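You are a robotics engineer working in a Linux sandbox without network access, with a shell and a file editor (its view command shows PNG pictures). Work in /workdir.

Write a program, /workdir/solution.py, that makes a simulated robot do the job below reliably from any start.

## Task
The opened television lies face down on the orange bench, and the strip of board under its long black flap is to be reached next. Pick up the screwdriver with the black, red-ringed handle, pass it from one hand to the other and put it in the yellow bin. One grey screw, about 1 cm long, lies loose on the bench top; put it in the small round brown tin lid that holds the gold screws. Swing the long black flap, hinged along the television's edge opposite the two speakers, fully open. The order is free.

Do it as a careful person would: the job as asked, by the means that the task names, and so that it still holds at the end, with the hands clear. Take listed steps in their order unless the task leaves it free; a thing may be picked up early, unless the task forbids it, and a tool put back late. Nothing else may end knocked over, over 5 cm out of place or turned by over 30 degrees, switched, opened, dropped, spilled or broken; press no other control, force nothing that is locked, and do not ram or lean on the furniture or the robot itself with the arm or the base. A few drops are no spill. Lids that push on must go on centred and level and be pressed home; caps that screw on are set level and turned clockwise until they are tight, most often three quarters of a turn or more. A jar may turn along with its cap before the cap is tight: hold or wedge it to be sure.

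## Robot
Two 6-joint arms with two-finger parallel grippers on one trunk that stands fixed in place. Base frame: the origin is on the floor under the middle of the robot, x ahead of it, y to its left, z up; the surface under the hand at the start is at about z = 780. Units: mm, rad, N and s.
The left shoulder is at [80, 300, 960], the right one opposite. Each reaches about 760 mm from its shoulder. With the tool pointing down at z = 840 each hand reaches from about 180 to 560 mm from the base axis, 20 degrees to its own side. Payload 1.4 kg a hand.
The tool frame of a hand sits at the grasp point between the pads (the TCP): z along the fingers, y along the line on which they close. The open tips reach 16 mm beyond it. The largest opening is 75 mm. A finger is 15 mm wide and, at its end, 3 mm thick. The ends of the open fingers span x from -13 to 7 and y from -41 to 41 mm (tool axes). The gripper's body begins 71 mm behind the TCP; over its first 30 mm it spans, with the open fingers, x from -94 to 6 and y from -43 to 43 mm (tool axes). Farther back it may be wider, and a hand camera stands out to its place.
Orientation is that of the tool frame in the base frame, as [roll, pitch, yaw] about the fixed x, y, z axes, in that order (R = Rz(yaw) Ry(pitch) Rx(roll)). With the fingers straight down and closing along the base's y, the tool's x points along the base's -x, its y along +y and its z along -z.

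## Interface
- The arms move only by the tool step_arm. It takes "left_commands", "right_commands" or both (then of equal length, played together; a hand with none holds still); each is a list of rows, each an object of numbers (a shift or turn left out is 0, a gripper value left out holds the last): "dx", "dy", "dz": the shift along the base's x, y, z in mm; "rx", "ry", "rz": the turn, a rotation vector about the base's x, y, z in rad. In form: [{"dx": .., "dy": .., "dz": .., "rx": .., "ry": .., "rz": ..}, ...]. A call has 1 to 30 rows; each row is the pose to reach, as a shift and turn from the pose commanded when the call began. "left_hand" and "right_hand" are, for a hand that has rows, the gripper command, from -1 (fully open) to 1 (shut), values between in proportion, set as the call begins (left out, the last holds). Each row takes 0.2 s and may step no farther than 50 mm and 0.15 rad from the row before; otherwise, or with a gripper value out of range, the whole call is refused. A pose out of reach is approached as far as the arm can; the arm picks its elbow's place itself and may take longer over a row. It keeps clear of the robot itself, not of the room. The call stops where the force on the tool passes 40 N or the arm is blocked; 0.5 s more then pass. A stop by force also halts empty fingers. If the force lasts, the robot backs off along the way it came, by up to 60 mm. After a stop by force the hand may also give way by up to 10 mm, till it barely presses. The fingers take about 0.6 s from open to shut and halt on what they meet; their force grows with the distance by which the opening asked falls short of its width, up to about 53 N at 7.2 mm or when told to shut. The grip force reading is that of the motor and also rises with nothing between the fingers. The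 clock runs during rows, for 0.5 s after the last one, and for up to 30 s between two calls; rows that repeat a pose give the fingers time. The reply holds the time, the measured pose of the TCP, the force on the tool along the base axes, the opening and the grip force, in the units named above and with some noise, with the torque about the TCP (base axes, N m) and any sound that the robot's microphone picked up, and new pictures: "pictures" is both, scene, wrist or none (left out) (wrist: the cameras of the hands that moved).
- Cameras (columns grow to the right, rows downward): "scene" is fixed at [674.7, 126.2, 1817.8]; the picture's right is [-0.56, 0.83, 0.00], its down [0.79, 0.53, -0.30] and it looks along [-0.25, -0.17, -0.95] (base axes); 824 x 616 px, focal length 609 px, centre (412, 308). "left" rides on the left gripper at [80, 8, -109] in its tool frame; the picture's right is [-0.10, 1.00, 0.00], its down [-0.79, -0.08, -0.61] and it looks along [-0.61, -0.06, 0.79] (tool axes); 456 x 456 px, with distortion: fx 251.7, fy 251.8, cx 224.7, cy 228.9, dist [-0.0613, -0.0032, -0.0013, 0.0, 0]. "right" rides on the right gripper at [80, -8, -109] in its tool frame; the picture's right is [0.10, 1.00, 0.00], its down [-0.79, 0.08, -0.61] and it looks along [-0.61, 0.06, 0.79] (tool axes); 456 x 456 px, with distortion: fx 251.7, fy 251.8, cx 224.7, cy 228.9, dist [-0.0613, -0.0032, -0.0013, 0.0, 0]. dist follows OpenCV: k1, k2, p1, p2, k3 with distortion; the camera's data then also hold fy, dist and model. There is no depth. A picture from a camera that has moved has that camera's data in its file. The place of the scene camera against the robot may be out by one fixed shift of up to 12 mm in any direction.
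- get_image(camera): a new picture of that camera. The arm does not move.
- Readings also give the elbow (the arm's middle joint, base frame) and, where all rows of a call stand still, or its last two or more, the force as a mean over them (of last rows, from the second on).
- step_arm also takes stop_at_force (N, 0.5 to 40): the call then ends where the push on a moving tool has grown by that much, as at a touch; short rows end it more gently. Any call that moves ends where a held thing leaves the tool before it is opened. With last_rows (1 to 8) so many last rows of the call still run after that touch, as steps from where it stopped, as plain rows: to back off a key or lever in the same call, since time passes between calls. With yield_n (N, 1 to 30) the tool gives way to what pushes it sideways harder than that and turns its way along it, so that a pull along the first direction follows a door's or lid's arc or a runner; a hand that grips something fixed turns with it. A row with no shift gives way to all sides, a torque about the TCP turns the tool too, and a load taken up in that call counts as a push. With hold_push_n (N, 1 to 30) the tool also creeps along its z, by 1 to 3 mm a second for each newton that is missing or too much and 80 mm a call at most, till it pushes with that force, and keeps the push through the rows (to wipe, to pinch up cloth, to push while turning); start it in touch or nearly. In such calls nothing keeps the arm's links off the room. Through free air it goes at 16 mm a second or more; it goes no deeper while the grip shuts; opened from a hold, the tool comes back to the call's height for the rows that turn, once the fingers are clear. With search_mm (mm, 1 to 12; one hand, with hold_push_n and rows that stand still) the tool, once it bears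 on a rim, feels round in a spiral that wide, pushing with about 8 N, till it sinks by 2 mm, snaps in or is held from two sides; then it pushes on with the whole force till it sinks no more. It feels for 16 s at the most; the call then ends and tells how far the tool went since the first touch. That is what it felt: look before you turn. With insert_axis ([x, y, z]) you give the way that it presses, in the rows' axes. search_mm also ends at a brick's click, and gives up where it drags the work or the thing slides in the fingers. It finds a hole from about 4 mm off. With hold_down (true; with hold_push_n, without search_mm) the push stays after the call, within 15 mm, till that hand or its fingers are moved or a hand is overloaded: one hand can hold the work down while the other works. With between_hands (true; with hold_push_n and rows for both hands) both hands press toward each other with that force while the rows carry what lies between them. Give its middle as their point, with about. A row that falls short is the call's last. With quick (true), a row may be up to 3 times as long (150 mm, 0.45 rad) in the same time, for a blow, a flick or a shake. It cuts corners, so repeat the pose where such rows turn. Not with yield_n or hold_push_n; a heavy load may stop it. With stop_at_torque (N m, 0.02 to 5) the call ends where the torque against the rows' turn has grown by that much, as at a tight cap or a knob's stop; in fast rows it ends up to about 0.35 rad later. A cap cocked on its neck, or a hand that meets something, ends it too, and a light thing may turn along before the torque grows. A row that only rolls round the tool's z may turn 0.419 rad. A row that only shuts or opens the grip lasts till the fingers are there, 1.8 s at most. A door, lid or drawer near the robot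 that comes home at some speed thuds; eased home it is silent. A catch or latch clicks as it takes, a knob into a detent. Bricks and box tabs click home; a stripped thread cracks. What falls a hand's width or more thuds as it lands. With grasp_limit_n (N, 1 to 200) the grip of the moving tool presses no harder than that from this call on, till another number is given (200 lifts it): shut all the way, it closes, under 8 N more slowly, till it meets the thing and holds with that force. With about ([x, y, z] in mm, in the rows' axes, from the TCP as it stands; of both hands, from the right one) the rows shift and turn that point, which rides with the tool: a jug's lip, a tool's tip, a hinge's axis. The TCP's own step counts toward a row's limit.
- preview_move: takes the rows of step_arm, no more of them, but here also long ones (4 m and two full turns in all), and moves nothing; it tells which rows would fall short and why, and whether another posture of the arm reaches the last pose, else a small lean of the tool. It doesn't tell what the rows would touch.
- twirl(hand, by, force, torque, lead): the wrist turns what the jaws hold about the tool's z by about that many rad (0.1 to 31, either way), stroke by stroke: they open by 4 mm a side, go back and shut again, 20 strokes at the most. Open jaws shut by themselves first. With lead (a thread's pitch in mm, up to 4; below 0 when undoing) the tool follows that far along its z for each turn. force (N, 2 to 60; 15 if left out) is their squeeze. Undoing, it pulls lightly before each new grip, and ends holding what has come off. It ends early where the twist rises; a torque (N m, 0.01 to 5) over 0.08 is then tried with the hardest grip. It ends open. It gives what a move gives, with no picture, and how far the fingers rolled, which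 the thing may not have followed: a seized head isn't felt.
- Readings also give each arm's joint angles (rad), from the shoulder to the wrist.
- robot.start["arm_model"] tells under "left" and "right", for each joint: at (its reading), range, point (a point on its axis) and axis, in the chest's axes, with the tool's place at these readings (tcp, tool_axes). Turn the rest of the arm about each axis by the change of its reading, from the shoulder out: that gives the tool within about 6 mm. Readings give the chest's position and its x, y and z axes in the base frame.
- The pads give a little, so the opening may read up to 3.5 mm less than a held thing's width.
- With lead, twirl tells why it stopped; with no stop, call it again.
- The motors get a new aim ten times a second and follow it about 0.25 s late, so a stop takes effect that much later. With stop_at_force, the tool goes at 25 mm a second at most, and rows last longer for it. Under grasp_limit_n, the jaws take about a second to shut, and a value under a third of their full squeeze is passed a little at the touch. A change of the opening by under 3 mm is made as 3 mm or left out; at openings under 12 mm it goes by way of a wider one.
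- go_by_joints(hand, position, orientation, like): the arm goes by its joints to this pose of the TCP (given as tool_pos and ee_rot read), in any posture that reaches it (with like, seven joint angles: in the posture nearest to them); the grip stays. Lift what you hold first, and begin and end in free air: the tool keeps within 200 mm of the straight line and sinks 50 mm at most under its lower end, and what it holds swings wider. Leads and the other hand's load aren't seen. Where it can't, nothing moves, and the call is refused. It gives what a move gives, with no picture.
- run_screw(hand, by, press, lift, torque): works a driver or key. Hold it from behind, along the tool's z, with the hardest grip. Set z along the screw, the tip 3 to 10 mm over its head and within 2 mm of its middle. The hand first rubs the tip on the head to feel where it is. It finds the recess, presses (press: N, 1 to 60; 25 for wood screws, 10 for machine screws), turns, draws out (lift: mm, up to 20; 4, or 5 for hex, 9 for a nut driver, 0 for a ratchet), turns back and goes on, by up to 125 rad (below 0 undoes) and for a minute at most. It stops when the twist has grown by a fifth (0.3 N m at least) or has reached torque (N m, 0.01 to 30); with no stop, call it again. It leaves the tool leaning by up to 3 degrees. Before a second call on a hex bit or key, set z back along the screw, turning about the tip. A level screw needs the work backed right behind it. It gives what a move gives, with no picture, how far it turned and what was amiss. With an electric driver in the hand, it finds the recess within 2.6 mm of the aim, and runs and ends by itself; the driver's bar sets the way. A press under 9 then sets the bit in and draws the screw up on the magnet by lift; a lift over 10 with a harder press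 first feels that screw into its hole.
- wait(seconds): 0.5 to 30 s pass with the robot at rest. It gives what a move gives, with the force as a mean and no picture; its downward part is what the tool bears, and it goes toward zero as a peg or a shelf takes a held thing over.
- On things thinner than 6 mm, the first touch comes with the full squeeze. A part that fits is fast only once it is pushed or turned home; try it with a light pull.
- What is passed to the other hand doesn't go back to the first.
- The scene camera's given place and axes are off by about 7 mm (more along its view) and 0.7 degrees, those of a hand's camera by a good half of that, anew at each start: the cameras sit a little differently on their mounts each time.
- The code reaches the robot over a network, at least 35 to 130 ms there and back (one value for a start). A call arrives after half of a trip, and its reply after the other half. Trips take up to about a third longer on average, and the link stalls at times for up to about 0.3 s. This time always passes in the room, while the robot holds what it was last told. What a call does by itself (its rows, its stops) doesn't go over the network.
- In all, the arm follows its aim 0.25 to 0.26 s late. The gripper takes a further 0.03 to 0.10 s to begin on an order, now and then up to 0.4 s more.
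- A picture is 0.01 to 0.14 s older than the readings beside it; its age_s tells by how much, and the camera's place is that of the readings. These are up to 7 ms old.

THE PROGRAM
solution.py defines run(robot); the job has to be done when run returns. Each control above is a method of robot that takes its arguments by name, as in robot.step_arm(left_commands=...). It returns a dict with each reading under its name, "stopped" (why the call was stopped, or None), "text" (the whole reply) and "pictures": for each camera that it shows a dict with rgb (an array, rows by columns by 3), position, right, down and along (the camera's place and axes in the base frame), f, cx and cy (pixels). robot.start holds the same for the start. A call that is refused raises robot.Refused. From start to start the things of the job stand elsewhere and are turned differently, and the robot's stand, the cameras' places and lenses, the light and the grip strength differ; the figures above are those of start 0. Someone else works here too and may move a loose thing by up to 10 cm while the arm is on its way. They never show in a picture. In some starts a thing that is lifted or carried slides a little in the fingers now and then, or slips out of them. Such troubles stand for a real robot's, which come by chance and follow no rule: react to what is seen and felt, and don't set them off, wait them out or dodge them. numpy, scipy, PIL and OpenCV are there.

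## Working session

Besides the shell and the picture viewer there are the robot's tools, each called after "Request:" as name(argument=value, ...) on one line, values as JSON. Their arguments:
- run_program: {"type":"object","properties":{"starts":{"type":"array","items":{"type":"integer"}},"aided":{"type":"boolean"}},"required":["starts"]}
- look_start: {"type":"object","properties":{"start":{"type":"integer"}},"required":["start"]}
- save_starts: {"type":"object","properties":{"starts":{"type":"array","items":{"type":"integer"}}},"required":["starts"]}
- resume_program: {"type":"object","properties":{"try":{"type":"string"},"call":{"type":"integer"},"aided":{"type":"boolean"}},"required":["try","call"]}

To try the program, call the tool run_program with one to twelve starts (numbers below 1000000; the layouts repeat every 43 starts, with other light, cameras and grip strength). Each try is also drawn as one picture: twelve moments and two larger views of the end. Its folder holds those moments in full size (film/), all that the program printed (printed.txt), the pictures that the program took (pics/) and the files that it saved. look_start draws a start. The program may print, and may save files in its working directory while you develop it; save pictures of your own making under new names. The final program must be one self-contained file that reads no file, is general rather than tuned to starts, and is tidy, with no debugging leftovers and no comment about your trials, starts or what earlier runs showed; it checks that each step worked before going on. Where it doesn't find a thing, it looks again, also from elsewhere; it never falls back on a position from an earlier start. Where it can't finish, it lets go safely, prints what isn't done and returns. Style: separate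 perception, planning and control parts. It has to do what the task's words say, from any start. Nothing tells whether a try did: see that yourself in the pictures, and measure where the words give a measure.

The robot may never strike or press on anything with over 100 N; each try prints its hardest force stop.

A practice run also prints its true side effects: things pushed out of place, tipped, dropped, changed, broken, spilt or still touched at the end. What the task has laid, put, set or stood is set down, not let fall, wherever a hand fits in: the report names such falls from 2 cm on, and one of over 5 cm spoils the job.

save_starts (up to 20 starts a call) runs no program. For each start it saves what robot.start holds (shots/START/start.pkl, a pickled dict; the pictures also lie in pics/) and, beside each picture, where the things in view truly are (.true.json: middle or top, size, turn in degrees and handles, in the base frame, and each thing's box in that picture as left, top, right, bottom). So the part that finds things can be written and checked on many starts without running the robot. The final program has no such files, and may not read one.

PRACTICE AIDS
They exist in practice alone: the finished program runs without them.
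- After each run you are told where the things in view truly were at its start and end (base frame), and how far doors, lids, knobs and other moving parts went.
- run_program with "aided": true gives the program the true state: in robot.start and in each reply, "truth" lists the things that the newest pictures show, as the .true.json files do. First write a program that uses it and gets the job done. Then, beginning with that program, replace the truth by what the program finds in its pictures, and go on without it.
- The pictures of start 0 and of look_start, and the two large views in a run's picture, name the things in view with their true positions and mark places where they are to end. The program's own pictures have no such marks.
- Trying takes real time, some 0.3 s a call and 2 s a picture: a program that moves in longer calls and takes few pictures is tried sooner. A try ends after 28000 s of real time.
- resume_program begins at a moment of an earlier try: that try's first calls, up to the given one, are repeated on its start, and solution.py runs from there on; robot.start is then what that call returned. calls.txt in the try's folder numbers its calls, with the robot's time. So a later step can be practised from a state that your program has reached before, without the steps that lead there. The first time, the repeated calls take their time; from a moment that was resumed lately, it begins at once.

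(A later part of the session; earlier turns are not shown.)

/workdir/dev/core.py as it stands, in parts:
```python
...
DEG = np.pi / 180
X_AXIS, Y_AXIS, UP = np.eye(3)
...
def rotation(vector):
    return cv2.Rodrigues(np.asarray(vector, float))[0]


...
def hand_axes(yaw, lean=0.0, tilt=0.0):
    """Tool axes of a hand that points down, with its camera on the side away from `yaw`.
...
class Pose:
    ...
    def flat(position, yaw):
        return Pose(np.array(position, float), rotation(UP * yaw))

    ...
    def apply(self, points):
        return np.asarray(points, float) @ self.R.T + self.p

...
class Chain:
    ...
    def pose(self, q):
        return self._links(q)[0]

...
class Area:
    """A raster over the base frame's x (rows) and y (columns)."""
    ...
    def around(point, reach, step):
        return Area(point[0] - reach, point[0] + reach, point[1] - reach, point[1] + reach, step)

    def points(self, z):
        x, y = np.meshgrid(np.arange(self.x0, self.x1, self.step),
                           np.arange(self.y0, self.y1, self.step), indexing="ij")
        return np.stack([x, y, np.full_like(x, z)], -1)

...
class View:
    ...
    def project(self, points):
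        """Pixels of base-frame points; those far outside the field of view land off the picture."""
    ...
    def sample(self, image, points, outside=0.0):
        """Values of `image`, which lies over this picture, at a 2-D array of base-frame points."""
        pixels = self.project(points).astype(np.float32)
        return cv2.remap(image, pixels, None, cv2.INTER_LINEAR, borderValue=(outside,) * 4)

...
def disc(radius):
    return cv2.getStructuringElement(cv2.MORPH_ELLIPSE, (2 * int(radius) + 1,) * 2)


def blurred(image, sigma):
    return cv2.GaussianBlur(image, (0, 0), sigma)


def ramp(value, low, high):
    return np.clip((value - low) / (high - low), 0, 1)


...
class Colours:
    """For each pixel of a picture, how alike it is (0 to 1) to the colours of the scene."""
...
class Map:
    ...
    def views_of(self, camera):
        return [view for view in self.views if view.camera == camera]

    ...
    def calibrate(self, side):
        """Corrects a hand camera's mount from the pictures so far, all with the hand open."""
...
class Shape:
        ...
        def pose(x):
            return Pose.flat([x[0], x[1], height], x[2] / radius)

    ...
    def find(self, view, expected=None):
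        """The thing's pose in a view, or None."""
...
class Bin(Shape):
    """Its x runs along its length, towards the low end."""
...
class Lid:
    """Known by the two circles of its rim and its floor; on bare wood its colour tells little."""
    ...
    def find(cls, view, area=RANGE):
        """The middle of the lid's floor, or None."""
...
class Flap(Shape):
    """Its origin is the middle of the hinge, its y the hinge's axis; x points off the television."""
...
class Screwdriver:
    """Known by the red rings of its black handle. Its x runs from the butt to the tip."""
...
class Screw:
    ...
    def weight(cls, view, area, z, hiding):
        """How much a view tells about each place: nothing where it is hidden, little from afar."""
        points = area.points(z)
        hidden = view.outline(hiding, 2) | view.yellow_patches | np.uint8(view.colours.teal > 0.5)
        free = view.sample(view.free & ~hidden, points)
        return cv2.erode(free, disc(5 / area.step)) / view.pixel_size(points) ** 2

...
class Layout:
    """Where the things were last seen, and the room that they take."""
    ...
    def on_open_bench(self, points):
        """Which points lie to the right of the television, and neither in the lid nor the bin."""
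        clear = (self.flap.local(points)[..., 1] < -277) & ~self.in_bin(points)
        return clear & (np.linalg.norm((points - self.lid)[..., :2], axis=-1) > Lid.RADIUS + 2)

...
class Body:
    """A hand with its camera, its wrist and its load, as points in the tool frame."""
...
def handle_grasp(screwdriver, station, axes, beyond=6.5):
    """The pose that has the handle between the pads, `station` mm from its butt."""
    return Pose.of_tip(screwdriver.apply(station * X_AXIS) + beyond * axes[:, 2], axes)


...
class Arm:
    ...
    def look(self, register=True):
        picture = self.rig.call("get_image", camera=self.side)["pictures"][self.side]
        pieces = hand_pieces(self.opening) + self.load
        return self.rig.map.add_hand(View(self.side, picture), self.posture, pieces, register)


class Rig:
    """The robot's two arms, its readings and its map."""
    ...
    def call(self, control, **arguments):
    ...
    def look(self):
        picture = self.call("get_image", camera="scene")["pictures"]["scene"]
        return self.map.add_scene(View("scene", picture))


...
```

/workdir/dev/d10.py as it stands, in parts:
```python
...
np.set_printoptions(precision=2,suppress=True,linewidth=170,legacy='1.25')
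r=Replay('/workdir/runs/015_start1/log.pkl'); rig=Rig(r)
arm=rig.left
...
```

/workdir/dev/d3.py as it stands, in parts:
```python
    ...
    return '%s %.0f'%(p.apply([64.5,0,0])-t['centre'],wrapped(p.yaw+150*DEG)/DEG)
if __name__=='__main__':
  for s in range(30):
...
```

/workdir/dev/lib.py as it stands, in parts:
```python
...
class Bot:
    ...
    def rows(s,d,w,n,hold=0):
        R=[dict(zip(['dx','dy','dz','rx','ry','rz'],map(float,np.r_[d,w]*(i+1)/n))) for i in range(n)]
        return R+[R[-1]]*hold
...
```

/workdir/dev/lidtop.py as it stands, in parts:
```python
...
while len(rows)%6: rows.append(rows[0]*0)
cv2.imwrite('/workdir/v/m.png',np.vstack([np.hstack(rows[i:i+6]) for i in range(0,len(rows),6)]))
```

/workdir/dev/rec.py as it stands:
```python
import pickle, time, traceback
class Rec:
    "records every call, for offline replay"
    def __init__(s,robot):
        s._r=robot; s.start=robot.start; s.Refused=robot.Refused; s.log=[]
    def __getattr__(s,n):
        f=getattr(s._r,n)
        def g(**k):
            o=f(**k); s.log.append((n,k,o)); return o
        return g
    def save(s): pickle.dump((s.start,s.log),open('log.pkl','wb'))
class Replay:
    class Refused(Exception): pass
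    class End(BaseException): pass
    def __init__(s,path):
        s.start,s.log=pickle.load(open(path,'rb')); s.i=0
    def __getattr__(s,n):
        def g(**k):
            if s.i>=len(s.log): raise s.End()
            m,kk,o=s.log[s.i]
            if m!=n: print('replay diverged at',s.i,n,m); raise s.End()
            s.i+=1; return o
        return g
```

```bash
cd /workdir && cat > dev/d8b.py <<'E'
import sys; sys.path.insert(0,'/workdir/dev')
from core import *
np.set_printoptions(precision=1,suppress=True,linewidth=170)
sd=Screwdriver.pose([0,0,0],[-1,0,0])
for tilt in (55,65):
  for ll in (0,10,20,30,40):
    L=handle_grasp(sd,16,hand_axes(0,0,-tilt*DEG)@rotation(Y_AXIS*ll*DEG)); 
    L2=handle_grasp(sd,16,hand_axes(0,ll*DEG,-tilt*DEG))
    t=cKDTree(L2.apply(Body(30).points)); out=[]
    for rl in (0,10,15,20,25,30,40):
        R=handle_grasp(sd,72,hand_axes(0,rl*DEG,tilt*DEG),9); P=Body(40).points; d=t.query(R.apply(P))[0]
        out.append(f'{rl}:{d.min():.0f}@{P[d.argmin()].round().astype(int)}')
    print(tilt,ll,*out)
E
python3 dev/d8b.py; grep -h -A14 "^sd " runs/01[45]*/printed.txt | cut -c1-220
```

```text
55 0 0:14@[-40  20 -18] 10:22@[-40  20 -18] 15:25@[-35  20 -13] 20:28@[-30  20  -8] 25:31@[-30  20  -8] 30:34@[-26  20  -3] 40:38@[-21  20   2]
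55 10 0:11@[-39  28 -17] 10:18@[-35  30 -13] 15:21@[-35  30 -13] 20:25@[-30  28  -8] 25:27@[-30  28  -8] 30:30@[-30  28  -8] 40:34@[-21  25   2]
55 20 0:7@[-35  30 -13] 10:14@[-35  30 -13] 15:17@[-35  30 -13] 20:20@[-30  28  -8] 25:22@[-30  28  -8] 30:25@[-26  26  -3] 40:29@[-16  25   6]
55 30 0:3@[-35  30 -13] 10:10@[-35  30 -13] 15:12@[-30  28  -8] 20:15@[-30  28  -8] 25:17@[-26  26  -3] 30:19@[-26  26  -3] 40:22@[-16  25   6]
55 40 0:1@[-30  28  -8] 10:4@[-30  28  -8] 15:6@[-30  28  -8] 20:9@[-30  28  -8] 25:11@[-30  28  -8] 30:13@[-26  26  -3] 40:15@[-16  25   6]
65 0 0:17@[-40  20 -18] 10:24@[-35  20 -13] 15:27@[-30  20  -8] 20:30@[-30  20  -8] 25:33@[-26  20  -3] 30:35@[-26  20  -3] 40:38@[-16  20   6]
65 10 0:16@[-40  20 -18] 10:23@[-35  20 -13] 15:26@[-30  20  -8] 20:29@[-30  20  -8] 25:31@[-26  20  -3] 30:33@[-21  25   2] 40:36@[-16  25   6]
65 20 0:15@[-35  20 -13] 10:21@[-30  28  -8] 15:24@[-26  26  -3] 20:26@[-26  26  -3] 25:28@[-21  25   2] 30:30@[-16  25   6] 40:31@[-6 20 16]
65 30 0:12@[-30  28  -8] 10:17@[-26  26  -3] 15:19@[-26  26  -3] 20:21@[-26  26  -3] 25:23@[-16  25   6] 30:24@[-16  25   6] 40:25@[-6 20 16]
65 40 0:8@[-30  28  -8] 10:12@[-26  26  -3] 15:14@[-26  26  -3] 20:16@[-16  25   6] 25:17@[-16  25   6] 30:18@[-6 20 16] 40:18@[-6 20 16]
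sd [487.3  68.3 808.8] -150.08034127882897 grasp [474.4  60.9 802.3] [ 0.2  0.1 -1. ] -150.08034127882897
  seen [486.6  68.9 809.5] -149.3479290343998 -1.1587003869255272
  seen [486.7  69.  809.7] -149.22762640914414 -2.2458999195746645
  at [0.1 0.6 0.4]
  clasp [-15.3  -0.5  12.4] 17.2
  inspect 17.2 [-15.3  -0.   12.4] (array([-15.9,  -0.4,  11.9]), array([ 56.4,  -0.6, -10.3]), (array([1, 2, 3]), array([0.3, 0.4, 0.3]), 1.8))
handover [497.6  28.1 843.5] [ 0.2 -0.8 -0.6] [ 0.4  0.7 -0.5] 843.5362091462948
  inspect 17.2 [-15.9  -0.4  11.9] (array([-16.5,  -2.1,  10.7]), array([56.6, -0.1, -8.7]), (array([1, 2, 3]), array([1.7, 0.9, 0.1]), 3.6))
  offered [512.4  34.6 847.2] (array([-3.6,  1.4,  0.4]), array([-57.3,   0.3,  -0.7]), (array([1, 2, 3]), array([0.1, 0.1, 0.2]), 5.2))
  offered [508.8  36.  847.6] (array([-2.2, -0.1,  0.8]), array([-57.3,   0.9,  -0.9]), (array([1, 2, 3]), array([0.4, 0.8, 0.3]), 2.9))
  offered [506.6  35.9 848.4] (array([-1.9, -0.2,  1.2]), array([-57.3,   1. ,  -1.8]), (array([1, 2, 3]), array([0.3, 0.8, 0.3]), 3.1))
  clasp [-65.7   2.2  35.9] 14.5
  inspect 14.5 [-65.7   0.   35.9] (array([-69.7,   2.2,  38.5]), array([ 53.3,  -1. , -21.1]), (array([1, 2, 3]), array([0.9, 1. , 0.5]), 6.6))
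release [ 435.1 -432.8  787.8] [ 0.3  0.1 -0.9] -158.96848496827243 11.56794754114591
  inspect 14.5 [-69.7   2.2  38.5] (array([-67.7,   0.4,  39.4]), array([ 52.5,  -0.5, -22.9]), (array([0, 1, 2, 3]), array([0.6, 0.6, 1.2, 0.4]), 4.6))
--
sd [553.   28.4 809.1] -149.11773956568624 grasp [492.2  -8.8 803.8] [ 0.2 -0.1 -1. ] 32.63604389240724
  seen [552.3  29.6 809.2] -148.85999664000835 -0.895643424604796
  seen [552.2  29.7 809.6] -148.70688543912416 -0.9859047226264342
    held back [ 0.9  0.8  0.  -0. ]
  at [1.9 0.1 3.5]
  clasp [68.8 -1.3 26.2] 14.1
  inspect 14.1 [68.8 -0.  26.2] (array([70.7,  1.4, 26.1]), array([-56.4,  -0.9, -10.2]), (array([0, 1, 2]), array([0.4, 0.1, 0.3]), 3.4))
handover [499.5  -9.2 851.4] [-0.1 -0.8 -0.6] [ 0.5  0.7 -0.4] 881.4143968532217
  inspect 14.1 [70.7  1.4 26.1] (array([71. ,  0.4, 25.4]), array([-56.5,  -0.7,  -9.4]), (array([0, 1, 2]), array([0.1, 0.1, 0.1]), 2.0))
  offered [428.7  -7.4 838.6] (array([-9. , -0.9, -6.1]), array([56. , -1.3, 12. ]), (array([0, 1, 2]), array([0.7, 1.7, 0.3]), 13.2))
  offered [419.7  -8.2 832.5] (array([-4.1, -0.1, -0.1]), array([56.2, -1.5, 10.8]), (array([0, 1, 2, 3]), array([1.1, 3.4, 1. , 2.7]), 5.1))
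  offered [415.6  -8.3 832.4] (array([-2.3,  0.6, -2.1]), array([55.8, -2.2, 13. ]), (array([0, 1, 2]), array([0.7, 4.4, 0.8]), 5.2))
  clasp [14.4  1.4  0. ] 18.5
  inspect 18.5 [14.4  0.   0. ] (array([-0.5,  2.4, -6.5]), array([-44.6,   0.7,  36. ]), (array([0, 1, 2, 3]), array([0.3, 2. , 1.5, 6.8]), 31.7))
Trouble: the right hand has no clear way to [ 565. -329.  791.]
--
sd [448.2 111.4 808.8] -151.385057868409 grasp [435.2 104.3 802.3] [ 0.2  0.1 -1. ] -151.385057868409
  seen [448.6 110.7 807.7] -151.20305647953438 -0.8168117026620546
  seen [449.1 110.4 807.9] -151.28990269960798 -1.9456619201892853
  at [-0.5 -0.5 -0.4]
  clasp [-16.5   0.2  11.9] 17.0
  inspect 17.0 [-16.5   0.   11.9] (array([-16.9,  -0.4,  11.2]), array([56.6,  0.4, -8.8]), (array([1, 2, 3]), array([0.3, 0.2, 0.1]), 1.4))
handover [456.6  71.5 843.6] [ 0.2 -0.8 -0.6] [ 0.4  0.7 -0.5] 843.5762352188469
  inspect 17.0 [-16.9  -0.4  11.2] (array([-16.9,  -1.5,  10.5]), array([56.7,  0.8, -8.5]), (array([1, 2, 3]), array([1. , 0.8, 0.1]), 1.7))
  offered [470.5  79.1 844.6] (array([-4.1,  0.5,  0.8]), array([-57.3,   1.8,   0.8]), (array([0, 1, 2, 3]), array([1.2, 0.8, 0.4, 0.3]), 6.4))
  offered [466.4  79.7 845.4] (array([-2.1, -0.5,  2.1]), array([-57.3,   2. ,  -0.5]), (array([1, 2, 3]), array([0.1, 0.4, 0.3]), 4.2))
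  offered [464.3  79.2 847.5] (array([-0.1, -0.6,  3.3]), array([-57.1,   3.1,  -3.4]), (array([1, 2, 3]), array([3.1, 0.6, 0.5]), 6.0))
  clasp [-67.2   2.6  33.8] 14.4
  inspect 14.4 [-67.2   0.   33.8] (array([-62. ,   0.3,  34.2]), array([ 52.3,   0. , -23.5]), (array([0, 1, 2, 3]), array([1.5, 1.1, 1.3, 0.7]), 8.3))
release [ 405.7 -237.9  783.7] [-0.   0.4 -0.9] -85.97663678165338 9.814736549355159
  inspect 14.4 [-62.    0.3  34.2] (array([-60.7,  -0.9,  33.5]), array([ 52. ,   0.7, -24.1]), (array([0, 1, 2, 3]), array([0.3, 0.4, 1.8, 0.6]), 2.8))
--
sd [486.7  68.4 808.8] -150.62206732015804 grasp [473.8  61.1 802.3] [ 0.2  0.1 -1. ] -150.62206732015804
  seen [486.1  68.4 809.8] -150.110320573654 -1.320693961857142
  seen [486.4  68.2 809.6] -150.2340846674371 -2.461987947317926
  at [-1.2  0.2 -0.7]
  clasp [-16.9  -0.8  11.7] 17.0
  inspect 17.0 [-16.9  -0.   11.7] (array([-17.2,  -0.2,  13.2]), array([56.5,  0. , -9.4]), (array([1, 2, 3]), array([0.1, 0.2, 0.1]), 1.7))
handover [495.3  28.  844.7] [ 0.2 -0.8 -0.6] [ 0.4  0.7 -0.5] 844.6845047406533
  inspect 17.0 [-17.2  -0.2  13.2] (array([-17.5,  -1.8,  12.3]), array([56.7,  0.7, -8.3]), (array([1, 2, 3]), array([0.9, 0.4, 0.1]), 3.1))
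  offered [512.6  34.  848.1] (array([-4.3,  0.1,  0.5]), array([-57.3,   1.8,   0.7]), (array([0, 1, 2, 3]), array([0.9, 0.7, 0.4, 0.3]), 7.2))
  offered [508.3  34.1 848.6] (array([-2.3, -0.2,  1.5]), array([-57.3,   1.9,   0.2]), (array([0, 1, 2, 3]), array([0.6, 0.6, 0.5, 0.4]), 3.2))
  offered [506.   33.9 850.1] (array([-3. , -0.1,  1.9]), array([-57.2,   2.2,  -1.1]), (array([1, 2, 3]), array([0.3, 0.8, 0.3]), 4.8))
  clasp [-65.4  -0.7  33.3] 14.4
  inspect 14.4 [-65.4  -0.   33.3] (array([-64. ,  -0.9,  31.9]), array([ 52.9,   1.2, -21.9]), (array([1, 2, 3]), array([0.9, 0.9, 0.4]), 3.3))
release [ 410.7 -382.1  782.7] [ 0.  -0.4 -0.9] 90.15611009718869 8.977191441376315
  inspect 14.4 [-64.   -0.9  31.9] (array([-63.3,   1.5,  32.1]), array([ 52.5,  -0.5, -22.9]), (array([1, 2, 3]), array([0.4, 1. , 0.7]), 4.3))
--
sd [506.   15.3 808.9] -150.30860229113782 grasp [493.2   7.1 804.4] [ 0.2 -0.1 -1. ] -148.55481883304438
  seen [505.7  15.1 809. ] -149.84133091113483 -1.2498216905926058
  seen [506.2  15.  809. ] -149.79766557884733 -2.343107612317936
    held back [0.8 0.7 0.4 0. ]
  at [-0.4 -0.2  0.9]
  clasp [-16.1   0.1  15.2] 17.5
  inspect 17.5 [-16.1   0.   15.2] (array([-16.5,  -0.4,  13.4]), array([ 56.3,  -1.1, -10.7]), (array([1, 2, 3]), array([0.3, 0.5, 0.5]), 3.3))
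handover [518.8 -22.9 844.2] [ 0.2 -0.8 -0.6] [ 0.4  0.7 -0.5] 844.1753889260623
  inspect 17.5 [-16.5  -0.4  13.4] (array([-17.1,  -1.8,  12.6]), array([56.6, -0.7, -9.1]), (array([1, 2, 3]), array([1.3, 0.8, 0.1]), 3.2))
  offered [535.2 -16.3 845.5] (array([-2.3, -1. , -2.4]), array([-57.3,  -0.4,   0.1]), (array([0, 1, 2, 3]), array([0.7, 0.8, 0.2, 0.2]), 4.7))
  offered [532.9 -17.3 843.1] (array([-2.9,  1.3,  0.3]), array([-57.3,  -0.3,  -0.2]), (array([0, 1, 2, 3]), array([0.3, 0.2, 0.6, 0.3]), 3.5))
  offered [529.9 -16.  843.4] (array([-2.8, -0.1,  0.9]), array([-57.3,  -0.1,  -0.9]), (array([0, 1, 2, 3]), array([0.3, 0.1, 1.2, 0.5]), 3.6))
  clasp [-64.6   0.7  36.5] 14.3
  inspect 14.3 [-64.6   0.   36.5] (array([-62.5,   1.1,  34.6]), array([ 52. ,  -0.9, -24. ]), (array([0, 1, 2, 3]), array([2.2, 0.6, 1.2, 0.5]), 3.8))
release [ 476.7 -491.1  783.3] [ 0.1 -0.4 -0.9] 104.87259895450543 9.660219077998224
```

```bash
cd /workdir; ls runs; du -sh runs; df -h /workdir | tail -1; cat dev/d5.py | head -70
```

```text
003_start0
004_start5
005_start1
005_start6
006_start21
007_start1
008_start15
008_start16
008_start25
008_start3
008_start7
008_start8
008_start9
009_start2
010_start2
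011_start2
012_start2
013_start2
014_start3
015_start1
015_start25
015_start6
015_start8
937M	runs
/dev/vda        252G  3.6G   78G   5% /
import sys,pickle,json,glob,time; sys.path.insert(0,'/workdir/dev')
from core import *
np.set_printoptions(precision=1,suppress=True,linewidth=200)
D=[]
for s in (1,3,7,8,9,15,16,25):
    M,T=pickle.load(open(f'dev/map{s}.pkl','rb'))
    for v in M.views: v.colours=Colours(v.rgb)
    p=Screwdriver.find(M.views[0],Pose.flat([0,0,807],0)); e=M.views[0].pose.p; k=(807-e[2])/(p.apply([45,0,0])[2]-e[2])
    c=e+(p.apply([45,0,0])-e)*k; p=Screwdriver.pose(c-45*p.R[:,0],p.R[:,0])
    V=M.views[1:]
    for _ in range(2): p=Screwdriver.fit(V,p,[30,30,30,30,30])
    D.append((V,p)); print(s,p.p,p.apply([89,0,0])[2].round(1),round(p.yaw/DEG,1))
    for v in V:
        r,sp=Screwdriver.paired(v,p,Screwdriver.red_spots(v),8)
        if len(r) and s in(1,3,25):
            px=Screwdriver.ring_pixels(v,p); d=unit(px[3]-px[0]); m=(sp[:,:2]-px[r])*v.pixel_size(p.p)
            print('   ',v.camera,np.round(p.local(v.pose.p)),r,'along',m@d,'lat',m@d[::-1]*0+m[:,0]*d[1]-m[:,1]*d[0],'w',sp[:,2]*v.pose.local(p.apply(np.outer(Screwdriver.RINGS[r],X_AXIS)))[:,2]/v.focal[0])
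pickle.dump(D,open('/tmp/sd.pkl','wb'))
```

```bash
cd /workdir && cat > dev/sv.py <<'E'
"caches the views of a run's first screw search: sv.py run_dir ... -> dev/sv/<name>.pkl"
import sys,glob,pickle,os; sys.path.insert(0,'/workdir/dev')
from core import *
from rec import Replay
os.makedirs('/workdir/dev/sv',exist_ok=True)
def build(d,most=None):
    r=Replay(d+'/log.pkl'); rig=Rig(r); views=[]; scenes=[]; nr=0
    while r.i<len(r.log):
        n,k,o=r.log[r.i]
        if n!='get_image':
            if nr>4 and 'right_hand' in k and most is None: break
            rig.call(n,**k)
        elif k['camera']=='scene': scenes.append(rig.look())
        else:
            v=getattr(rig,k['camera']).look(); v.call=r.i
            if len(rig.map.views_of(k['camera']))==4: rig.map.calibrate(k['camera'])
            if k['camera']=='right':
                nr+=1; views.append(v)
                if most and nr>=most: break
    for v in rig.map.views: v.features=None
    L=Layout(); s0=rig.map.views_of('scene')[0]
    L.flap=Flap().find(s0); L.bin=Bin().find(scenes[-1]); L.lid=Lid.find(scenes[-1])
    if L.lid is None: L.lid=Lid.find(s0)
    for v in views+scenes: v.colours=None
    return dict(views=views,scenes=scenes,layout=L,front=rig.map.front)
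def load(name):
    D=pickle.load(open(f'/workdir/dev/sv/{name}.pkl','rb'))
    for v in D['views']+D['scenes']: v.colours=Colours(v.rgb)
    return D
if __name__=='__main__':
    most=int(os.environ['MOST']) if 'MOST' in os.environ else None
    for d in sys.argv[1:]:
        D=build(d,most); pickle.dump(D,open('/workdir/dev/sv/'+d.rstrip('/').split('/')[-1]+'.pkl','wb')); print(d,len(D['views']),len(D['scenes']))
E
time MOST=30 python3 dev/sv.py runs/015_start1
cat > dev/d11.py <<'E'
import sys; sys.path.insert(0,'/workdir/dev')
from sv import *
D=load(sys.argv[1]); P=eval(sys.argv[2]); rows=[]
for p in P:
    p=np.array(p,float); row=[]
    vs=sorted(D['views'],key=lambda v:np.linalg.norm(v.pose.p-p))
    for v in vs:
        px=v.project(p)
        if not(8<px[0]<448 and 8<px[1]<448) or not v.free[int(px[1]),int(px[0])]: continue
        im=v.sample(v.rgb,Area.around(p,20,.33).points(p[2]))[:120,:120,::-1].copy()
        cv2.putText(im,f'{v.call} {np.linalg.norm(v.pose.p-p):.0f}',(2,12),0,.4,(255,255,255)); row.append(im)
    row=row[:9]; row+=[np.zeros((120,120,3),np.uint8)]*(9-len(row))
    row.append(D['scenes'][1].sample(D['scenes'][1].rgb,Area.around(p,20,.33).points(p[2]))[:120,:120,::-1])
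    rows.append(np.hstack(row))
cv2.imwrite('/workdir/v/m.png',np.vstack(rows))
E
python3 dev/d11.py 015_start1 "[(438,-228,785),(487,-72,783),(655,-483,785),(547,-128,786),(516,-188,786),(635,-318,783),(547,-106,785)]"
```

```text
runs/015_start1 30 6
real	0m22.140s
user	0m30.723s
sys	0m1.941s
```

View /workdir/v/m.png

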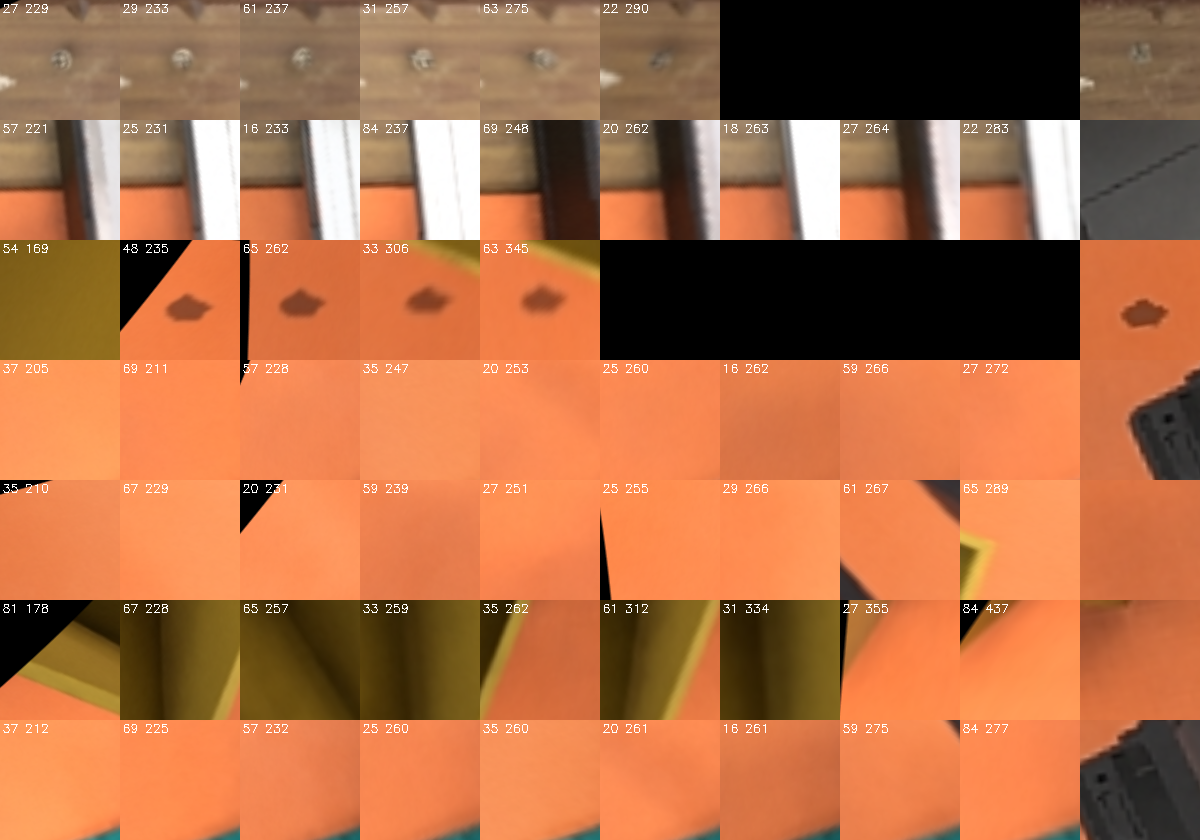

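```bash
cd /workdir && time python3 dev/sv.py runs/015_start{1,6,8,25} runs/014_start3 runs/009_start2 && python3 dev/sv.py runs/008_start{15,16,25,3,7,8,9} runs/007_start1; grep -h -m3 "specks\|^aim" runs/015_start{6,8,25}/printed.txt runs/014_start3/printed.txt runs/009_start2/printed.txt | cut -c1-230; cat dev/d6.py | head -40
```

```text
runs/015_start1 16 3
runs/015_start6 12 2
runs/015_start8 16 3
runs/015_start25 12 2
runs/014_start3 12 2
runs/009_start2 12 2
runs/008_start15 8 1
runs/008_start16 8 1
runs/008_start25 8 1
runs/008_start3 8 1
runs/008_start7 8 1
runs/008_start8 8 1
runs/008_start9 8 1
runs/007_start1 8 1
specks [ 448. -212.  786.] s0.240 v7 b1.00 0.132; [ 628. -136.  787.] s0.042 v5 b0.81 0.038; [ 646. -126.  785.] s0.070 v3 b0.55 0.024; [ 619. -144.  783.] s0.033 v5 b0.58 0.009;
aim [ 447.9 -212.4  834. ] [ 448.6 -212.2  785. ] 0.325
aim [ 448.  -212.9  802.9] [ 449.4 -211.8  785. ] 0.328
specks [ 407. -170.  787.] s0.062 v5 b1.00 0.068; [ 436. -274.  786.] s0.040 v4 b1.00 0.044; [424. -86. 784.] s0.026 v5 b1.00 0.028; [400. -88. 784.] s0.024 v4 b1.00 0.027;
specks [ 408. -170.  787.] s0.062 v5 b1.00 0.068; [ 600. -494.  787.] s0.058 v3 b1.00 0.064; [ 587. -452.  785.] s0.044 v3 b1.00 0.049; [ 437. -274.  786.] s0.040 v4 b1.00 0.044;
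aim [ 409.  -169.1  835.1] [ 406.9 -170.2  785. ] 0.053
specks [421. -20. 786.] s0.212 v6 b1.00 0.132; [532. -89. 784.] s0.092 v1 b0.90 0.020; [456. -18. 789.] s0.191 v1 b0.88 0.018; [312. -14. 780.] s0.056 v4 b1.00 0.006;
aim [419.8 -19.5 828.8] [421.5 -18.9 785. ] 0.271
aim [422.1 -20.4 804.9] [421.9 -18.5 785. ] 0.264
specks [ 427. -268.  786.] s0.120 v6 b1.00 0.132; [ 569. -400.  786.] s0.027 v3 b1.00 0.030; [ 528. -122.  785.] s0.105 v1 b0.74 0.016; [ 590. -446.  779.] s0.075 v3 b1.00 0.008;
aim [ 430.5 -267.8  834.1] [ 428.2 -268.2  785. ] 0.151
aim [ 428.9 -268.7  803.3] [ 428.6 -268.2  785. ] 0.172
specks [ 468. -109.  785.] 0.260 6 0.110; [ 634. -130.  786.] 0.062 5 0.068; [ 654. -122.  783.] 0.097 2 0.045; [359. -60. 783.] 0.040 4 0.031; [ 625. -140.  783.] 0.036 5 0.028;
aim [ 469.5 -108.4  833.5] [ 468.7 -109.6  785. ] 0.315 n 285
aim [ 466.7 -110.1  800.1] [ 468.7 -109.2  785. ] 0.317 n 147
import sys,pickle; sys.path.insert(0,'/workdir/dev')
from core import *
np.set_printoptions(precision=2,suppress=True,linewidth=200)
st=pickle.load(open('shots/0/start.pkl','rb')); C={s:Chain(st,s) for s in('left','right')}
print(C['left'].low,C['left'].high)
def pts(o): return spread_over(hand_pieces(o)+Body.FIXED,2.5)
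PL,PL2,PR,PR2=pts(18),pts(36),pts(36),pts(14); print(len(Body(20).points))
for th in (40,50,60):
  for ll,lr in ((0,0),(0,15),(0,25),(-10,15),(10,25)):
    out=[]
    for c in ([430,-20,860],[530,80,860],[430,80,860],[530,-20,860]):
        S=Screwdriver.pose(np.array(c)+[44,0,0],[-1,0,0])
        L=handle_grasp(S,16,hand_axes(0,ll*DEG,-th*DEG)); R=handle_grasp(S,72,hand_axes(0,lr*DEG,th*DEG))
        q=[C['left'].solve(L),C['right'].solve(R),C['right'].solve(R.shifted(-60*R.R[:,2]))]
        out.append([None if x is None else round(C[s].slack(x),2) for x,s in zip(q,('left','right','right'))])
    g=lambda a,b:cKDTree(L.apply(a)).query(R.apply(b))[0].min()
    print(th,ll,lr,'gap %.1f %.1f'%(g(PL,PR),g(PL2,PR2)),'low %.0f %.0f'%(L.apply(PL)[:,2].min()-860,R.apply(PR)[:,2].min()-860),out)
real	1m4.905s
user	1m36.996s
sys	0m3.353s
```

```bash
cd /workdir && cat > dev/d12.py <<'E'
import sys,time; sys.path.insert(0,'/workdir/dev')
from sv import *
import warnings; warnings.filterwarnings('ignore')
np.set_printoptions(precision=2,suppress=True,linewidth=200,legacy='1.25')
def spot(view,area,z,k=1.0,size=2.1):
    red,_,blue=cv2.split(np.log(view.rgb.astype(np.float32)+12))
    grey=blurred(view.sample(blue-k*red,area.points(z)),size/area.step)
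    (xx,xy),(_,yy)=(np.gradient(s,area.step) for s in np.gradient(grey,area.step))
    return size**2*(-(xx+yy)/2-np.hypot((xx-yy)/2,xy))
def wmedian(vals,w):
    o=np.argsort(vals,0); v=np.take_along_axis(vals,o,0); c=np.cumsum(np.take_along_axis(w,o,0),0)
    return np.take_along_axis(v,(c>=c[-1]/2).argmax(0)[None],0)[0]
names=sys.argv[2:] or sorted(f[:-4] for f in os.listdir('dev/sv'))
k=float(sys.argv[1])
for name in names:
    D=load(name); L=D['layout']; V=D['views']; V=V[4:12] if len(V)>8 else V
    area=Area(D['front'],720,-540,80,1.0); hiding=[L.bin.apply(Bin.corners)]
    W=np.array([Screw.weight(v,area,785,hiding) for v in V]); n=(W>0).sum(0)
    S={z:wmedian(np.array([spot(v,area,z,k) for v in V]),W) for z in (780,786)}
    ok=L.on_open_bench(area.points(785))&(n>=2)
    sc=S[786]; flat=cv2.dilate(S[780],disc(3))
    peaks=(sc==cv2.dilate(sc,disc(5)))&ok; r,c=np.nonzero(peaks); o=np.argsort(-(sc-0.7*flat)[r,c])[:5]
    print(name[2:].replace('start',''),*[f'({area.x0+r[i]:.0f},{area.y0+c[i]:.0f}) {sc[r[i],c[i]]:.3f}/{flat[r[i],c[i]]:.3f} n{n[r[i],c[i]]};' for i in o])
E
time python3 dev/d12.py 1.0; python3 dev/d12.py 1.4
```

```text
7_1 (684,-189) 0.035/-0.002 n4; (671,-215) 0.004/-0.033 n4; (673,-230) 0.002/-0.032 n4; (437,-229) 0.050/0.038 n6; (711,-470) 0.010/-0.017 n2;
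8_15 (432,-316) 0.148/0.102 n5; (605,-247) 0.003/-0.039 n4; (600,-212) 0.002/-0.035 n7; (601,-222) 0.005/-0.031 n6; (614,-197) 0.025/-0.002 n6;
8_16 (548,-111) 0.154/0.106 n5; (629,-198) 0.003/-0.035 n6; (638,-265) 0.004/-0.032 n3; (627,-185) 0.002/-0.032 n6; (618,-113) 0.002/-0.027 n5;
8_25 (421,-19) 0.158/0.143 n4; (577,-539) 0.035/0.009 n2; (609,-84) 0.023/-0.005 n2; (562,-157) 0.003/-0.032 n6; (573,-248) 0.002/-0.033 n5;
8_3 (425,-267) 0.092/0.067 n4; (650,-471) 0.005/-0.035 n2; (600,-150) 0.003/-0.034 n7; (615,-147) 0.023/-0.004 n6; (633,-371) 0.005/-0.030 n3;
8_7 (658,-110) 0.035/-0.002 n2; (619,-135) 0.028/-0.005 n6; (659,-466) 0.009/-0.031 n2; (650,-421) 0.008/-0.031 n2; (620,-237) 0.004/-0.036 n4;
8_8 (658,-474) 0.006/-0.037 n2; (635,-203) 0.025/-0.004 n5; (649,-410) 0.007/-0.030 n3; (676,-178) 0.022/-0.007 n3; (634,-308) 0.005/-0.029 n4;
8_9 (491,-156) 0.160/0.116 n4; (459,-507) 0.056/0.039 n2; (626,-532) 0.064/0.052 n4; (674,-185) 0.003/-0.030 n6; (670,-161) 0.003/-0.027 n5;
9_2 (468,-110) 0.182/0.111 n5; (625,-291) 0.007/-0.036 n3; (645,-121) 0.024/-0.011 n2; (631,-126) 0.003/-0.037 n2; (644,-414) 0.011/-0.026 n2;
4_3 (426,-268) 0.101/0.072 n5; (615,-242) 0.006/-0.034 n4; (617,-147) 0.028/-0.001 n5; (643,-425) 0.008/-0.030 n2; (636,-379) 0.006/-0.031 n3;
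5_1 (712,-161) 0.009/-0.066 n2; (684,-187) 0.029/-0.001 n6; (677,-242) 0.004/-0.028 n5; (672,-224) 0.003/-0.028 n4; (718,-160) 0.004/-0.025 n2;
5_25 (421,-20) 0.149/0.106 n5; (581,-316) 0.011/-0.028 n2; (589,-381) 0.010/-0.024 n2; (572,-241) 0.005/-0.031 n4; (586,-354) 0.005/-0.029 n2;
5_6 (448,-212) 0.174/0.115 n6; (624,-131) 0.005/-0.041 n3; (638,-449) 0.005/-0.038 n2; (629,-386) 0.007/-0.026 n2; (632,-408) 0.007/-0.025 n2;
7_1 (672,-216) 0.004/-0.034 n4; (677,-247) 0.003/-0.030 n2; (674,-242) 0.002/-0.029 n4; (687,-321) 0.008/-0.017 n2; (681,-283) 0.006/-0.020 n2;
8_15 (432,-316) 0.169/0.121 n5; (602,-235) 0.001/-0.058 n5; (641,-489) 0.007/-0.033 n2; (605,-247) 0.003/-0.037 n4; (634,-446) 0.004/-0.035 n2;
8_16 (548,-111) 0.173/0.128 n5; (650,-90) 0.022/-0.004 n4; (626,-177) 0.002/-0.028 n6; (616,-105) 0.002/-0.024 n5; (627,-183) 0.001/-0.023 n6;
8_25 (421,-19) 0.194/0.182 n4; (577,-538) 0.036/0.008 n2; (606,-510) 0.007/-0.033 n2; (603,-484) 0.005/-0.033 n2; (598,-445) 0.002/-0.032 n3;
8_3 (425,-267) 0.089/0.064 n4; (644,-434) 0.002/-0.036 n3; (584,-442) 0.046/0.027 n2; (633,-373) 0.002/-0.035 n3; (614,-244) 0.008/-0.026 n4;
8_7 (650,-422) 0.009/-0.033 n2; (423,-207) 0.053/0.029 n5; (607,-159) 0.004/-0.030 n6; (611,-185) 0.004/-0.030 n5; (652,-111) 0.020/-0.006 n2;
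8_8 (600,-498) 0.045/0.011 n2; (649,-410) 0.006/-0.034 n3; (652,-434) 0.005/-0.035 n3; (654,-189) 0.018/-0.016 n5; (654,-444) 0.003/-0.035 n3;
8_9 (491,-156) 0.180/0.143 n4; (625,-532) 0.075/0.058 n4; (674,-186) 0.003/-0.032 n6; (670,-161) 0.003/-0.029 n5; (708,-382) 0.001/-0.032 n6;
9_2 (468,-110) 0.210/0.148 n5; (634,-130) 0.020/-0.019 n4; (650,-122) 0.026/-0.009 n3; (625,-292) 0.008/-0.034 n3; (606,-171) 0.006/-0.027 n4;
4_3 (427,-268) 0.105/0.074 n5; (417,-35) 0.035/-0.004 n3; (585,-442) 0.054/0.029 n2; (643,-426) 0.007/-0.033 n2; (648,-459) 0.008/-0.031 n2;
5_1 (483,-76) 0.025/0.004 n3; (673,-217) 0.001/-0.030 n4; (437,-228) 0.040/0.033 n3; (704,-175) 0.015/-0.001 n5; (675,-244) 0.006/-0.015 n5;
5_25 (421,-20) 0.176/0.124 n5; (599,-452) 0.006/-0.037 n2; (581,-316) 0.010/-0.032 n2; (589,-381) 0.007/-0.029 n2; (572,-241) 0.004/-0.031 n4;
5_6 (448,-212) 0.211/0.145 n6; (576,-444) 0.050/0.014 n2; (644,-127) 0.025/-0.008 n3; (632,-408) 0.005/-0.030 n2; (627,-375) 0.007/-0.024 n2;Traceback (most recent call last):
  File "/workdir/dev/d12.py", line 17, in <module>
    area=Area(D['front'],720,-540,80,1.0); hiding=[L.bin.apply(Bin.corners)]
                                                   ^^^^^^^^^^^
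AttributeError: 'NoneType' object has no attribute 'apply'

real	0m12.534s
user	0m12.273s
sys	0m0.869s
Traceback (most recent call last):
  File "/workdir/dev/d12.py", line 17, in <module>
    area=Area(D['front'],720,-540,80,1.0); hiding=[L.bin.apply(Bin.corners)]
                                                   ^^^^^^^^^^^
AttributeError: 'NoneType' object has no attribute 'apply'
```

```bash
cd /workdir && python3 - <<'E'
import re
s=open('dev/sv.py').read()
s=s.replace("L.bin=Bin().find(scenes[-1]);","L.bin=([b for b in (Bin().find(s) for s in [s0]+scenes) if b is not None])[-1];")
open('dev/sv.py','w').write(s)
E
python3 dev/sv.py runs/015_start8
cat > dev/d13.py <<'E'
import sys,time; sys.path.insert(0,'/workdir/dev')
from sv import *
import warnings; warnings.filterwarnings('ignore')
np.set_printoptions(precision=2,suppress=True,linewidth=200,legacy='1.25')
TRUE={'1':(437,-229),'15':(432,-316),'16':(548,-111),'25':(421,-19),'3':(426,-267),'7':(423,-207),'8':(407,-170),'9':(491,-156),'2':(468,-110),'6':(448,-212)}
def wmedian(vals,w):
    o=np.argsort(vals,0); v=np.take_along_axis(vals,o,0); c=np.cumsum(np.take_along_axis(w,o,0),0)
    lo=np.take_along_axis(v,(c>=c[-1]*.4).argmax(0)[None],0)[0]; hi=np.take_along_axis(v,(c>=c[-1]*.6).argmax(0)[None],0)[0]
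    return (lo+hi)/2
def blob(g,step,size):
    g=blurred(g,size/step)
    (xx,xy),(_,yy)=(np.gradient(s,step) for s in np.gradient(g,step))
    return size**2*(-(xx+yy)/2-np.hypot((xx-yy)/2,xy))
def grey(v,k):
    red,_,blue=cv2.split(np.log(v.rgb.astype(np.float32)+12)); return blue-k*red
if __name__=='__main__':
  k=float(sys.argv[1]); size=float(sys.argv[2]); mode=sys.argv[3]
  for name in sys.argv[4:] or sorted(f[:-4] for f in os.listdir('dev/sv')):
    D=load(name); L=D['layout']; V=D['views']; V=V[4:12] if len(V)>8 else V
    area=Area(D['front'],720,-540,80,1.0); hiding=[L.bin.apply(Bin.corners)]
    Z=786.5
    W=np.array([Screw.weight(v,area,785,hiding) for v in V]); n=(W>0).sum(0)
    hp=lambda g:g-blurred(g,6)
    G=[grey(v,k) for v in V]
    if mode=='A':
        F=wmedian(np.array([hp(v.sample(g,area.points(780))) for v,g in zip(V,G)]),W).astype(np.float32)
        R=[]
        for v,g in zip(V,G):
            P=area.points(Z); c=v.pose.p; Q=c+(P-c)*(c[2]-780)/(c[2]-Z)
            f=cv2.remap(F,np.float32(Q[...,1]-area.y0),np.float32(Q[...,0]-area.x0),cv2.INTER_LINEAR)
            R.append(hp(v.sample(g,P))-f)
    else: R=[v.sample(g,area.points(Z)) for v,g in zip(V,G)]
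    sc=wmedian(np.array([blob(r,1.0,size) for r in R]),W)
    bench=(np.array([v.sample(v.colours.bench,area.points(780)) for v in V])*(W>0)).max(0).astype(np.float32)
    ring=(cv2.filter2D(bench,-1,disc(11).astype(np.float32))-cv2.filter2D(bench,-1,disc(6).astype(np.float32)))/(disc(11).sum()-disc(6).sum())
    sc=sc*ramp(ring,.4,.9)*ramp(n,.5,3)
    ok=L.on_open_bench(area.points(785))&(n>=1)
    peaks=(sc==cv2.dilate(sc,disc(5)))&ok; r,c=np.nonzero(peaks); o=np.argsort(-sc[r,c])
    P=np.c_[area.x0+r,area.y0+c][o]; s=sc[r,c][o]; t=np.flatnonzero(np.linalg.norm(P-TRUE[name.split('start')[1]],axis=1)<7)
    t=t[0] if len(t) else 99; f=[i for i in range(4) if i!=t][:2]
    print(f"{name[1:].replace('start',''):6s} rank {t} {s[t]:.3f} ratio {s[t]/s[f[0]]:.1f}",*[f'{P[i].round()} {s[i]:.3f} n{n[r,c][o][i]};' for i in f])
E
for a in "1.0 2.1 M" "1.0 2.1 A" "1.4 2.1 M" "1.4 1.8 A"; do echo $a; python3 dev/d13.py $a; done
```

```text
runs/015_start8 16 3
1.0 2.1 M
07_1   rank 0 0.049 ratio 1.6 [ 462. -174.] 0.031 n5; [ 435. -370.] 0.031 n4;
08_15  rank 0 0.159 ratio 4.7 [ 373. -255.] 0.034 n3; [ 370. -197.] 0.031 n3;
08_16  rank 0 0.131 ratio 3.3 [ 431. -410.] 0.040 n3; [414.   6.] 0.039 n3;
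08_25  rank 0 0.153 ratio 3.5 [352. -85.] 0.043 n3; [ 370. -408.] 0.025 n2;
08_3   rank 0 0.088 ratio 3.0 [364. -62.] 0.029 n3; [ 375. -281.] 0.027 n3;
08_7   rank 0 0.056 ratio 1.2 [ 373. -317.] 0.046 n3; [419. -26.] 0.032 n5;
08_8   rank 0 0.054 ratio 1.7 [ 383. -117.] 0.032 n3; [ 437. -276.] 0.032 n5;
08_9   rank 0 0.146 ratio 2.3 [ 624. -532.] 0.064 n3; [454. -72.] 0.031 n3;
09_2   rank 0 0.172 ratio 5.5 [ 414. -297.] 0.031 n3; [ 381. -208.] 0.030 n3;
14_3   rank 0 0.102 ratio 2.9 [419. -35.] 0.035 n3; [364. -63.] 0.031 n3;
15_1   rank 0 0.052 ratio 1.2 [ 461. -173.] 0.043 n3; [460. -82.] 0.034 n3;
15_25  rank 0 0.146 ratio 3.6 [ 369. -407.] 0.041 n3; [ 330. -103.] 0.032 n3;
15_6   rank 0 0.155 ratio 4.9 [416. -35.] 0.031 n3; [ 371. -210.] 0.030 n3;
15_8   rank 0 0.055 ratio 1.2 [ 436. -220.] 0.047 n3; [ 414. -186.] 0.043 n3;
1.0 2.1 A
07_1   rank 0 0.030 ratio 1.9 [ 489. -539.] 0.015 n2; [ 437. -539.] 0.010 n2;
08_15  rank 0 0.058 ratio 3.1 [ 714. -168.] 0.018 n4; [437. -84.] 0.009 n5;
08_16  rank 0 0.046 ratio 4.1 [ 428. -539.] 0.011 n2; [538. -79.] 0.008 n5;
08_25  rank 0 0.049 ratio 2.2 [ 577. -538.] 0.022 n2; [714. -77.] 0.016 n2;
08_3   rank 0 0.049 ratio 4.4 [ 715. -118.] 0.011 n3; [719. -94.] 0.007 n4;
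08_7   rank 1 0.019 ratio 0.8 [ 714. -102.] 0.026 n3; [ 429. -539.] 0.014 n2;
08_8   rank 0 0.022 ratio 1.5 [442. -90.] 0.015 n5; [ 650. -467.] 0.010 n3;
08_9   rank 0 0.062 ratio 1.4 [ 622. -538.] 0.044 n3; [ 483. -540.] 0.024 n3;
09_2   rank 0 0.054 ratio 4.6 [ 618. -284.] 0.012 n3; [ 710. -104.] 0.011 n3;
14_3   rank 0 0.043 ratio 2.8 [ 712. -115.] 0.015 n4; [415. -32.] 0.010 n4;
15_1   rank 3 0.009 ratio 0.6 [ 612. -190.] 0.014 n5; [538. -70.] 0.012 n5;
15_25  rank 0 0.056 ratio 4.4 [ 330. -164.] 0.013 n3; [ 532. -401.] 0.010 n4;
15_6   rank 0 0.080 ratio 2.0 [420. -33.] 0.039 n3; [ 712. -119.] 0.020 n4;
15_8   rank 0 0.023 ratio 1.5 [443. -89.] 0.015 n4; [ 712. -167.] 0.013 n3;
1.4 2.1 M
07_1   rank 0 0.034 ratio 1.9 [ 446. -494.] 0.018 n3; [ 491. -495.] 0.017 n2;
08_15  rank 0 0.189 ratio 7.5 [ 348. -294.] 0.025 n3; [ 374. -257.] 0.016 n3;
08_16  rank 0 0.147 ratio 4.2 [ 432. -410.] 0.035 n3; [411. -87.] 0.018 n4;
08_25  rank 0 0.186 ratio 4.5 [ 532. -401.] 0.041 n3; [304. -40.] 0.034 n2;
08_3   rank 0 0.084 ratio 3.3 [ 584. -440.] 0.025 n2; [ 352. -180.] 0.019 n3;
08_7   rank 0 0.053 ratio 2.8 [ 719. -102.] 0.019 n3; [ 399. -124.] 0.017 n4;
08_8   rank 0 0.057 ratio 1.9 [ 438. -276.] 0.031 n5; [422. -87.] 0.017 n4;
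08_9   rank 0 0.168 ratio 2.2 [ 624. -532.] 0.077 n3; [ 459. -505.] 0.015 n2;
09_2   rank 0 0.207 ratio 15.0 [ 400. -130.] 0.014 n5; [358. -63.] 0.013 n3;
14_3   rank 0 0.108 ratio 3.0 [417. -35.] 0.036 n3; [ 584. -440.] 0.026 n2;
15_1   rank 0 0.040 ratio 1.6 [447. -76.] 0.026 n3; [ 461. -173.] 0.026 n3;
15_25  rank 0 0.171 ratio 4.5 [ 532. -401.] 0.038 n4; [ 369. -407.] 0.031 n3;
15_6   rank 0 0.189 ratio 5.7 [417. -35.] 0.033 n3; [ 576. -444.] 0.030 n2;
15_8   rank 0 0.054 ratio 1.4 [ 436. -274.] 0.040 n3; [ 436. -220.] 0.030 n3;
1.4 1.8 A
07_1   rank 1 0.026 ratio 0.8 [ 570. -126.] 0.032 n6; [ 490. -539.] 0.017 n2;
08_15  rank 0 0.061 ratio 2.6 [ 508. -146.] 0.023 n5; [ 611. -529.] 0.021 n1;
08_16  rank 0 0.053 ratio 1.1 [550. -93.] 0.048 n4; [520. -37.] 0.034 n3;
08_25  rank 0 0.056 ratio 1.2 [472. -65.] 0.048 n3; [ 456. -118.] 0.028 n3;
08_3   rank 0 0.051 ratio 1.1 [484. -29.] 0.048 n4; [ 538. -138.] 0.031 n3;
08_7   rank 4 0.017 ratio 0.4 [ 548. -138.] 0.044 n5; [489. -27.] 0.040 n3;
08_8   rank 0 0.031 ratio 1.2 [ 531. -155.] 0.026 n5; [ 515. -115.] 0.022 n5;
08_9   rank 0 0.073 ratio 1.8 [546.  14.] 0.041 n4; [ 621. -538.] 0.039 n3;
09_2   rank 0 0.063 ratio 1.5 [499. -60.] 0.043 n4; [ 521. -111.] 0.042 n4;
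14_3   rank 0 0.071 ratio 1.8 [ 517. -112.] 0.040 n5; [496. -64.] 0.032 n6;
15_1   rank 24 0.004 ratio 0.1 [ 613. -191.] 0.048 n5; [ 447. -129.] 0.019 n3;
15_25  rank 0 0.066 ratio 2.0 [467. -55.] 0.033 n4; [ 425. -126.] 0.022 n3;
15_6   rank 0 0.092 ratio 1.8 [420. -32.] 0.052 n4; [ 512. -112.] 0.051 n5;
15_8   rank 2 0.035 ratio 0.8 [ 566. -204.] 0.045 n3; [ 521. -131.] 0.040 n6;
```

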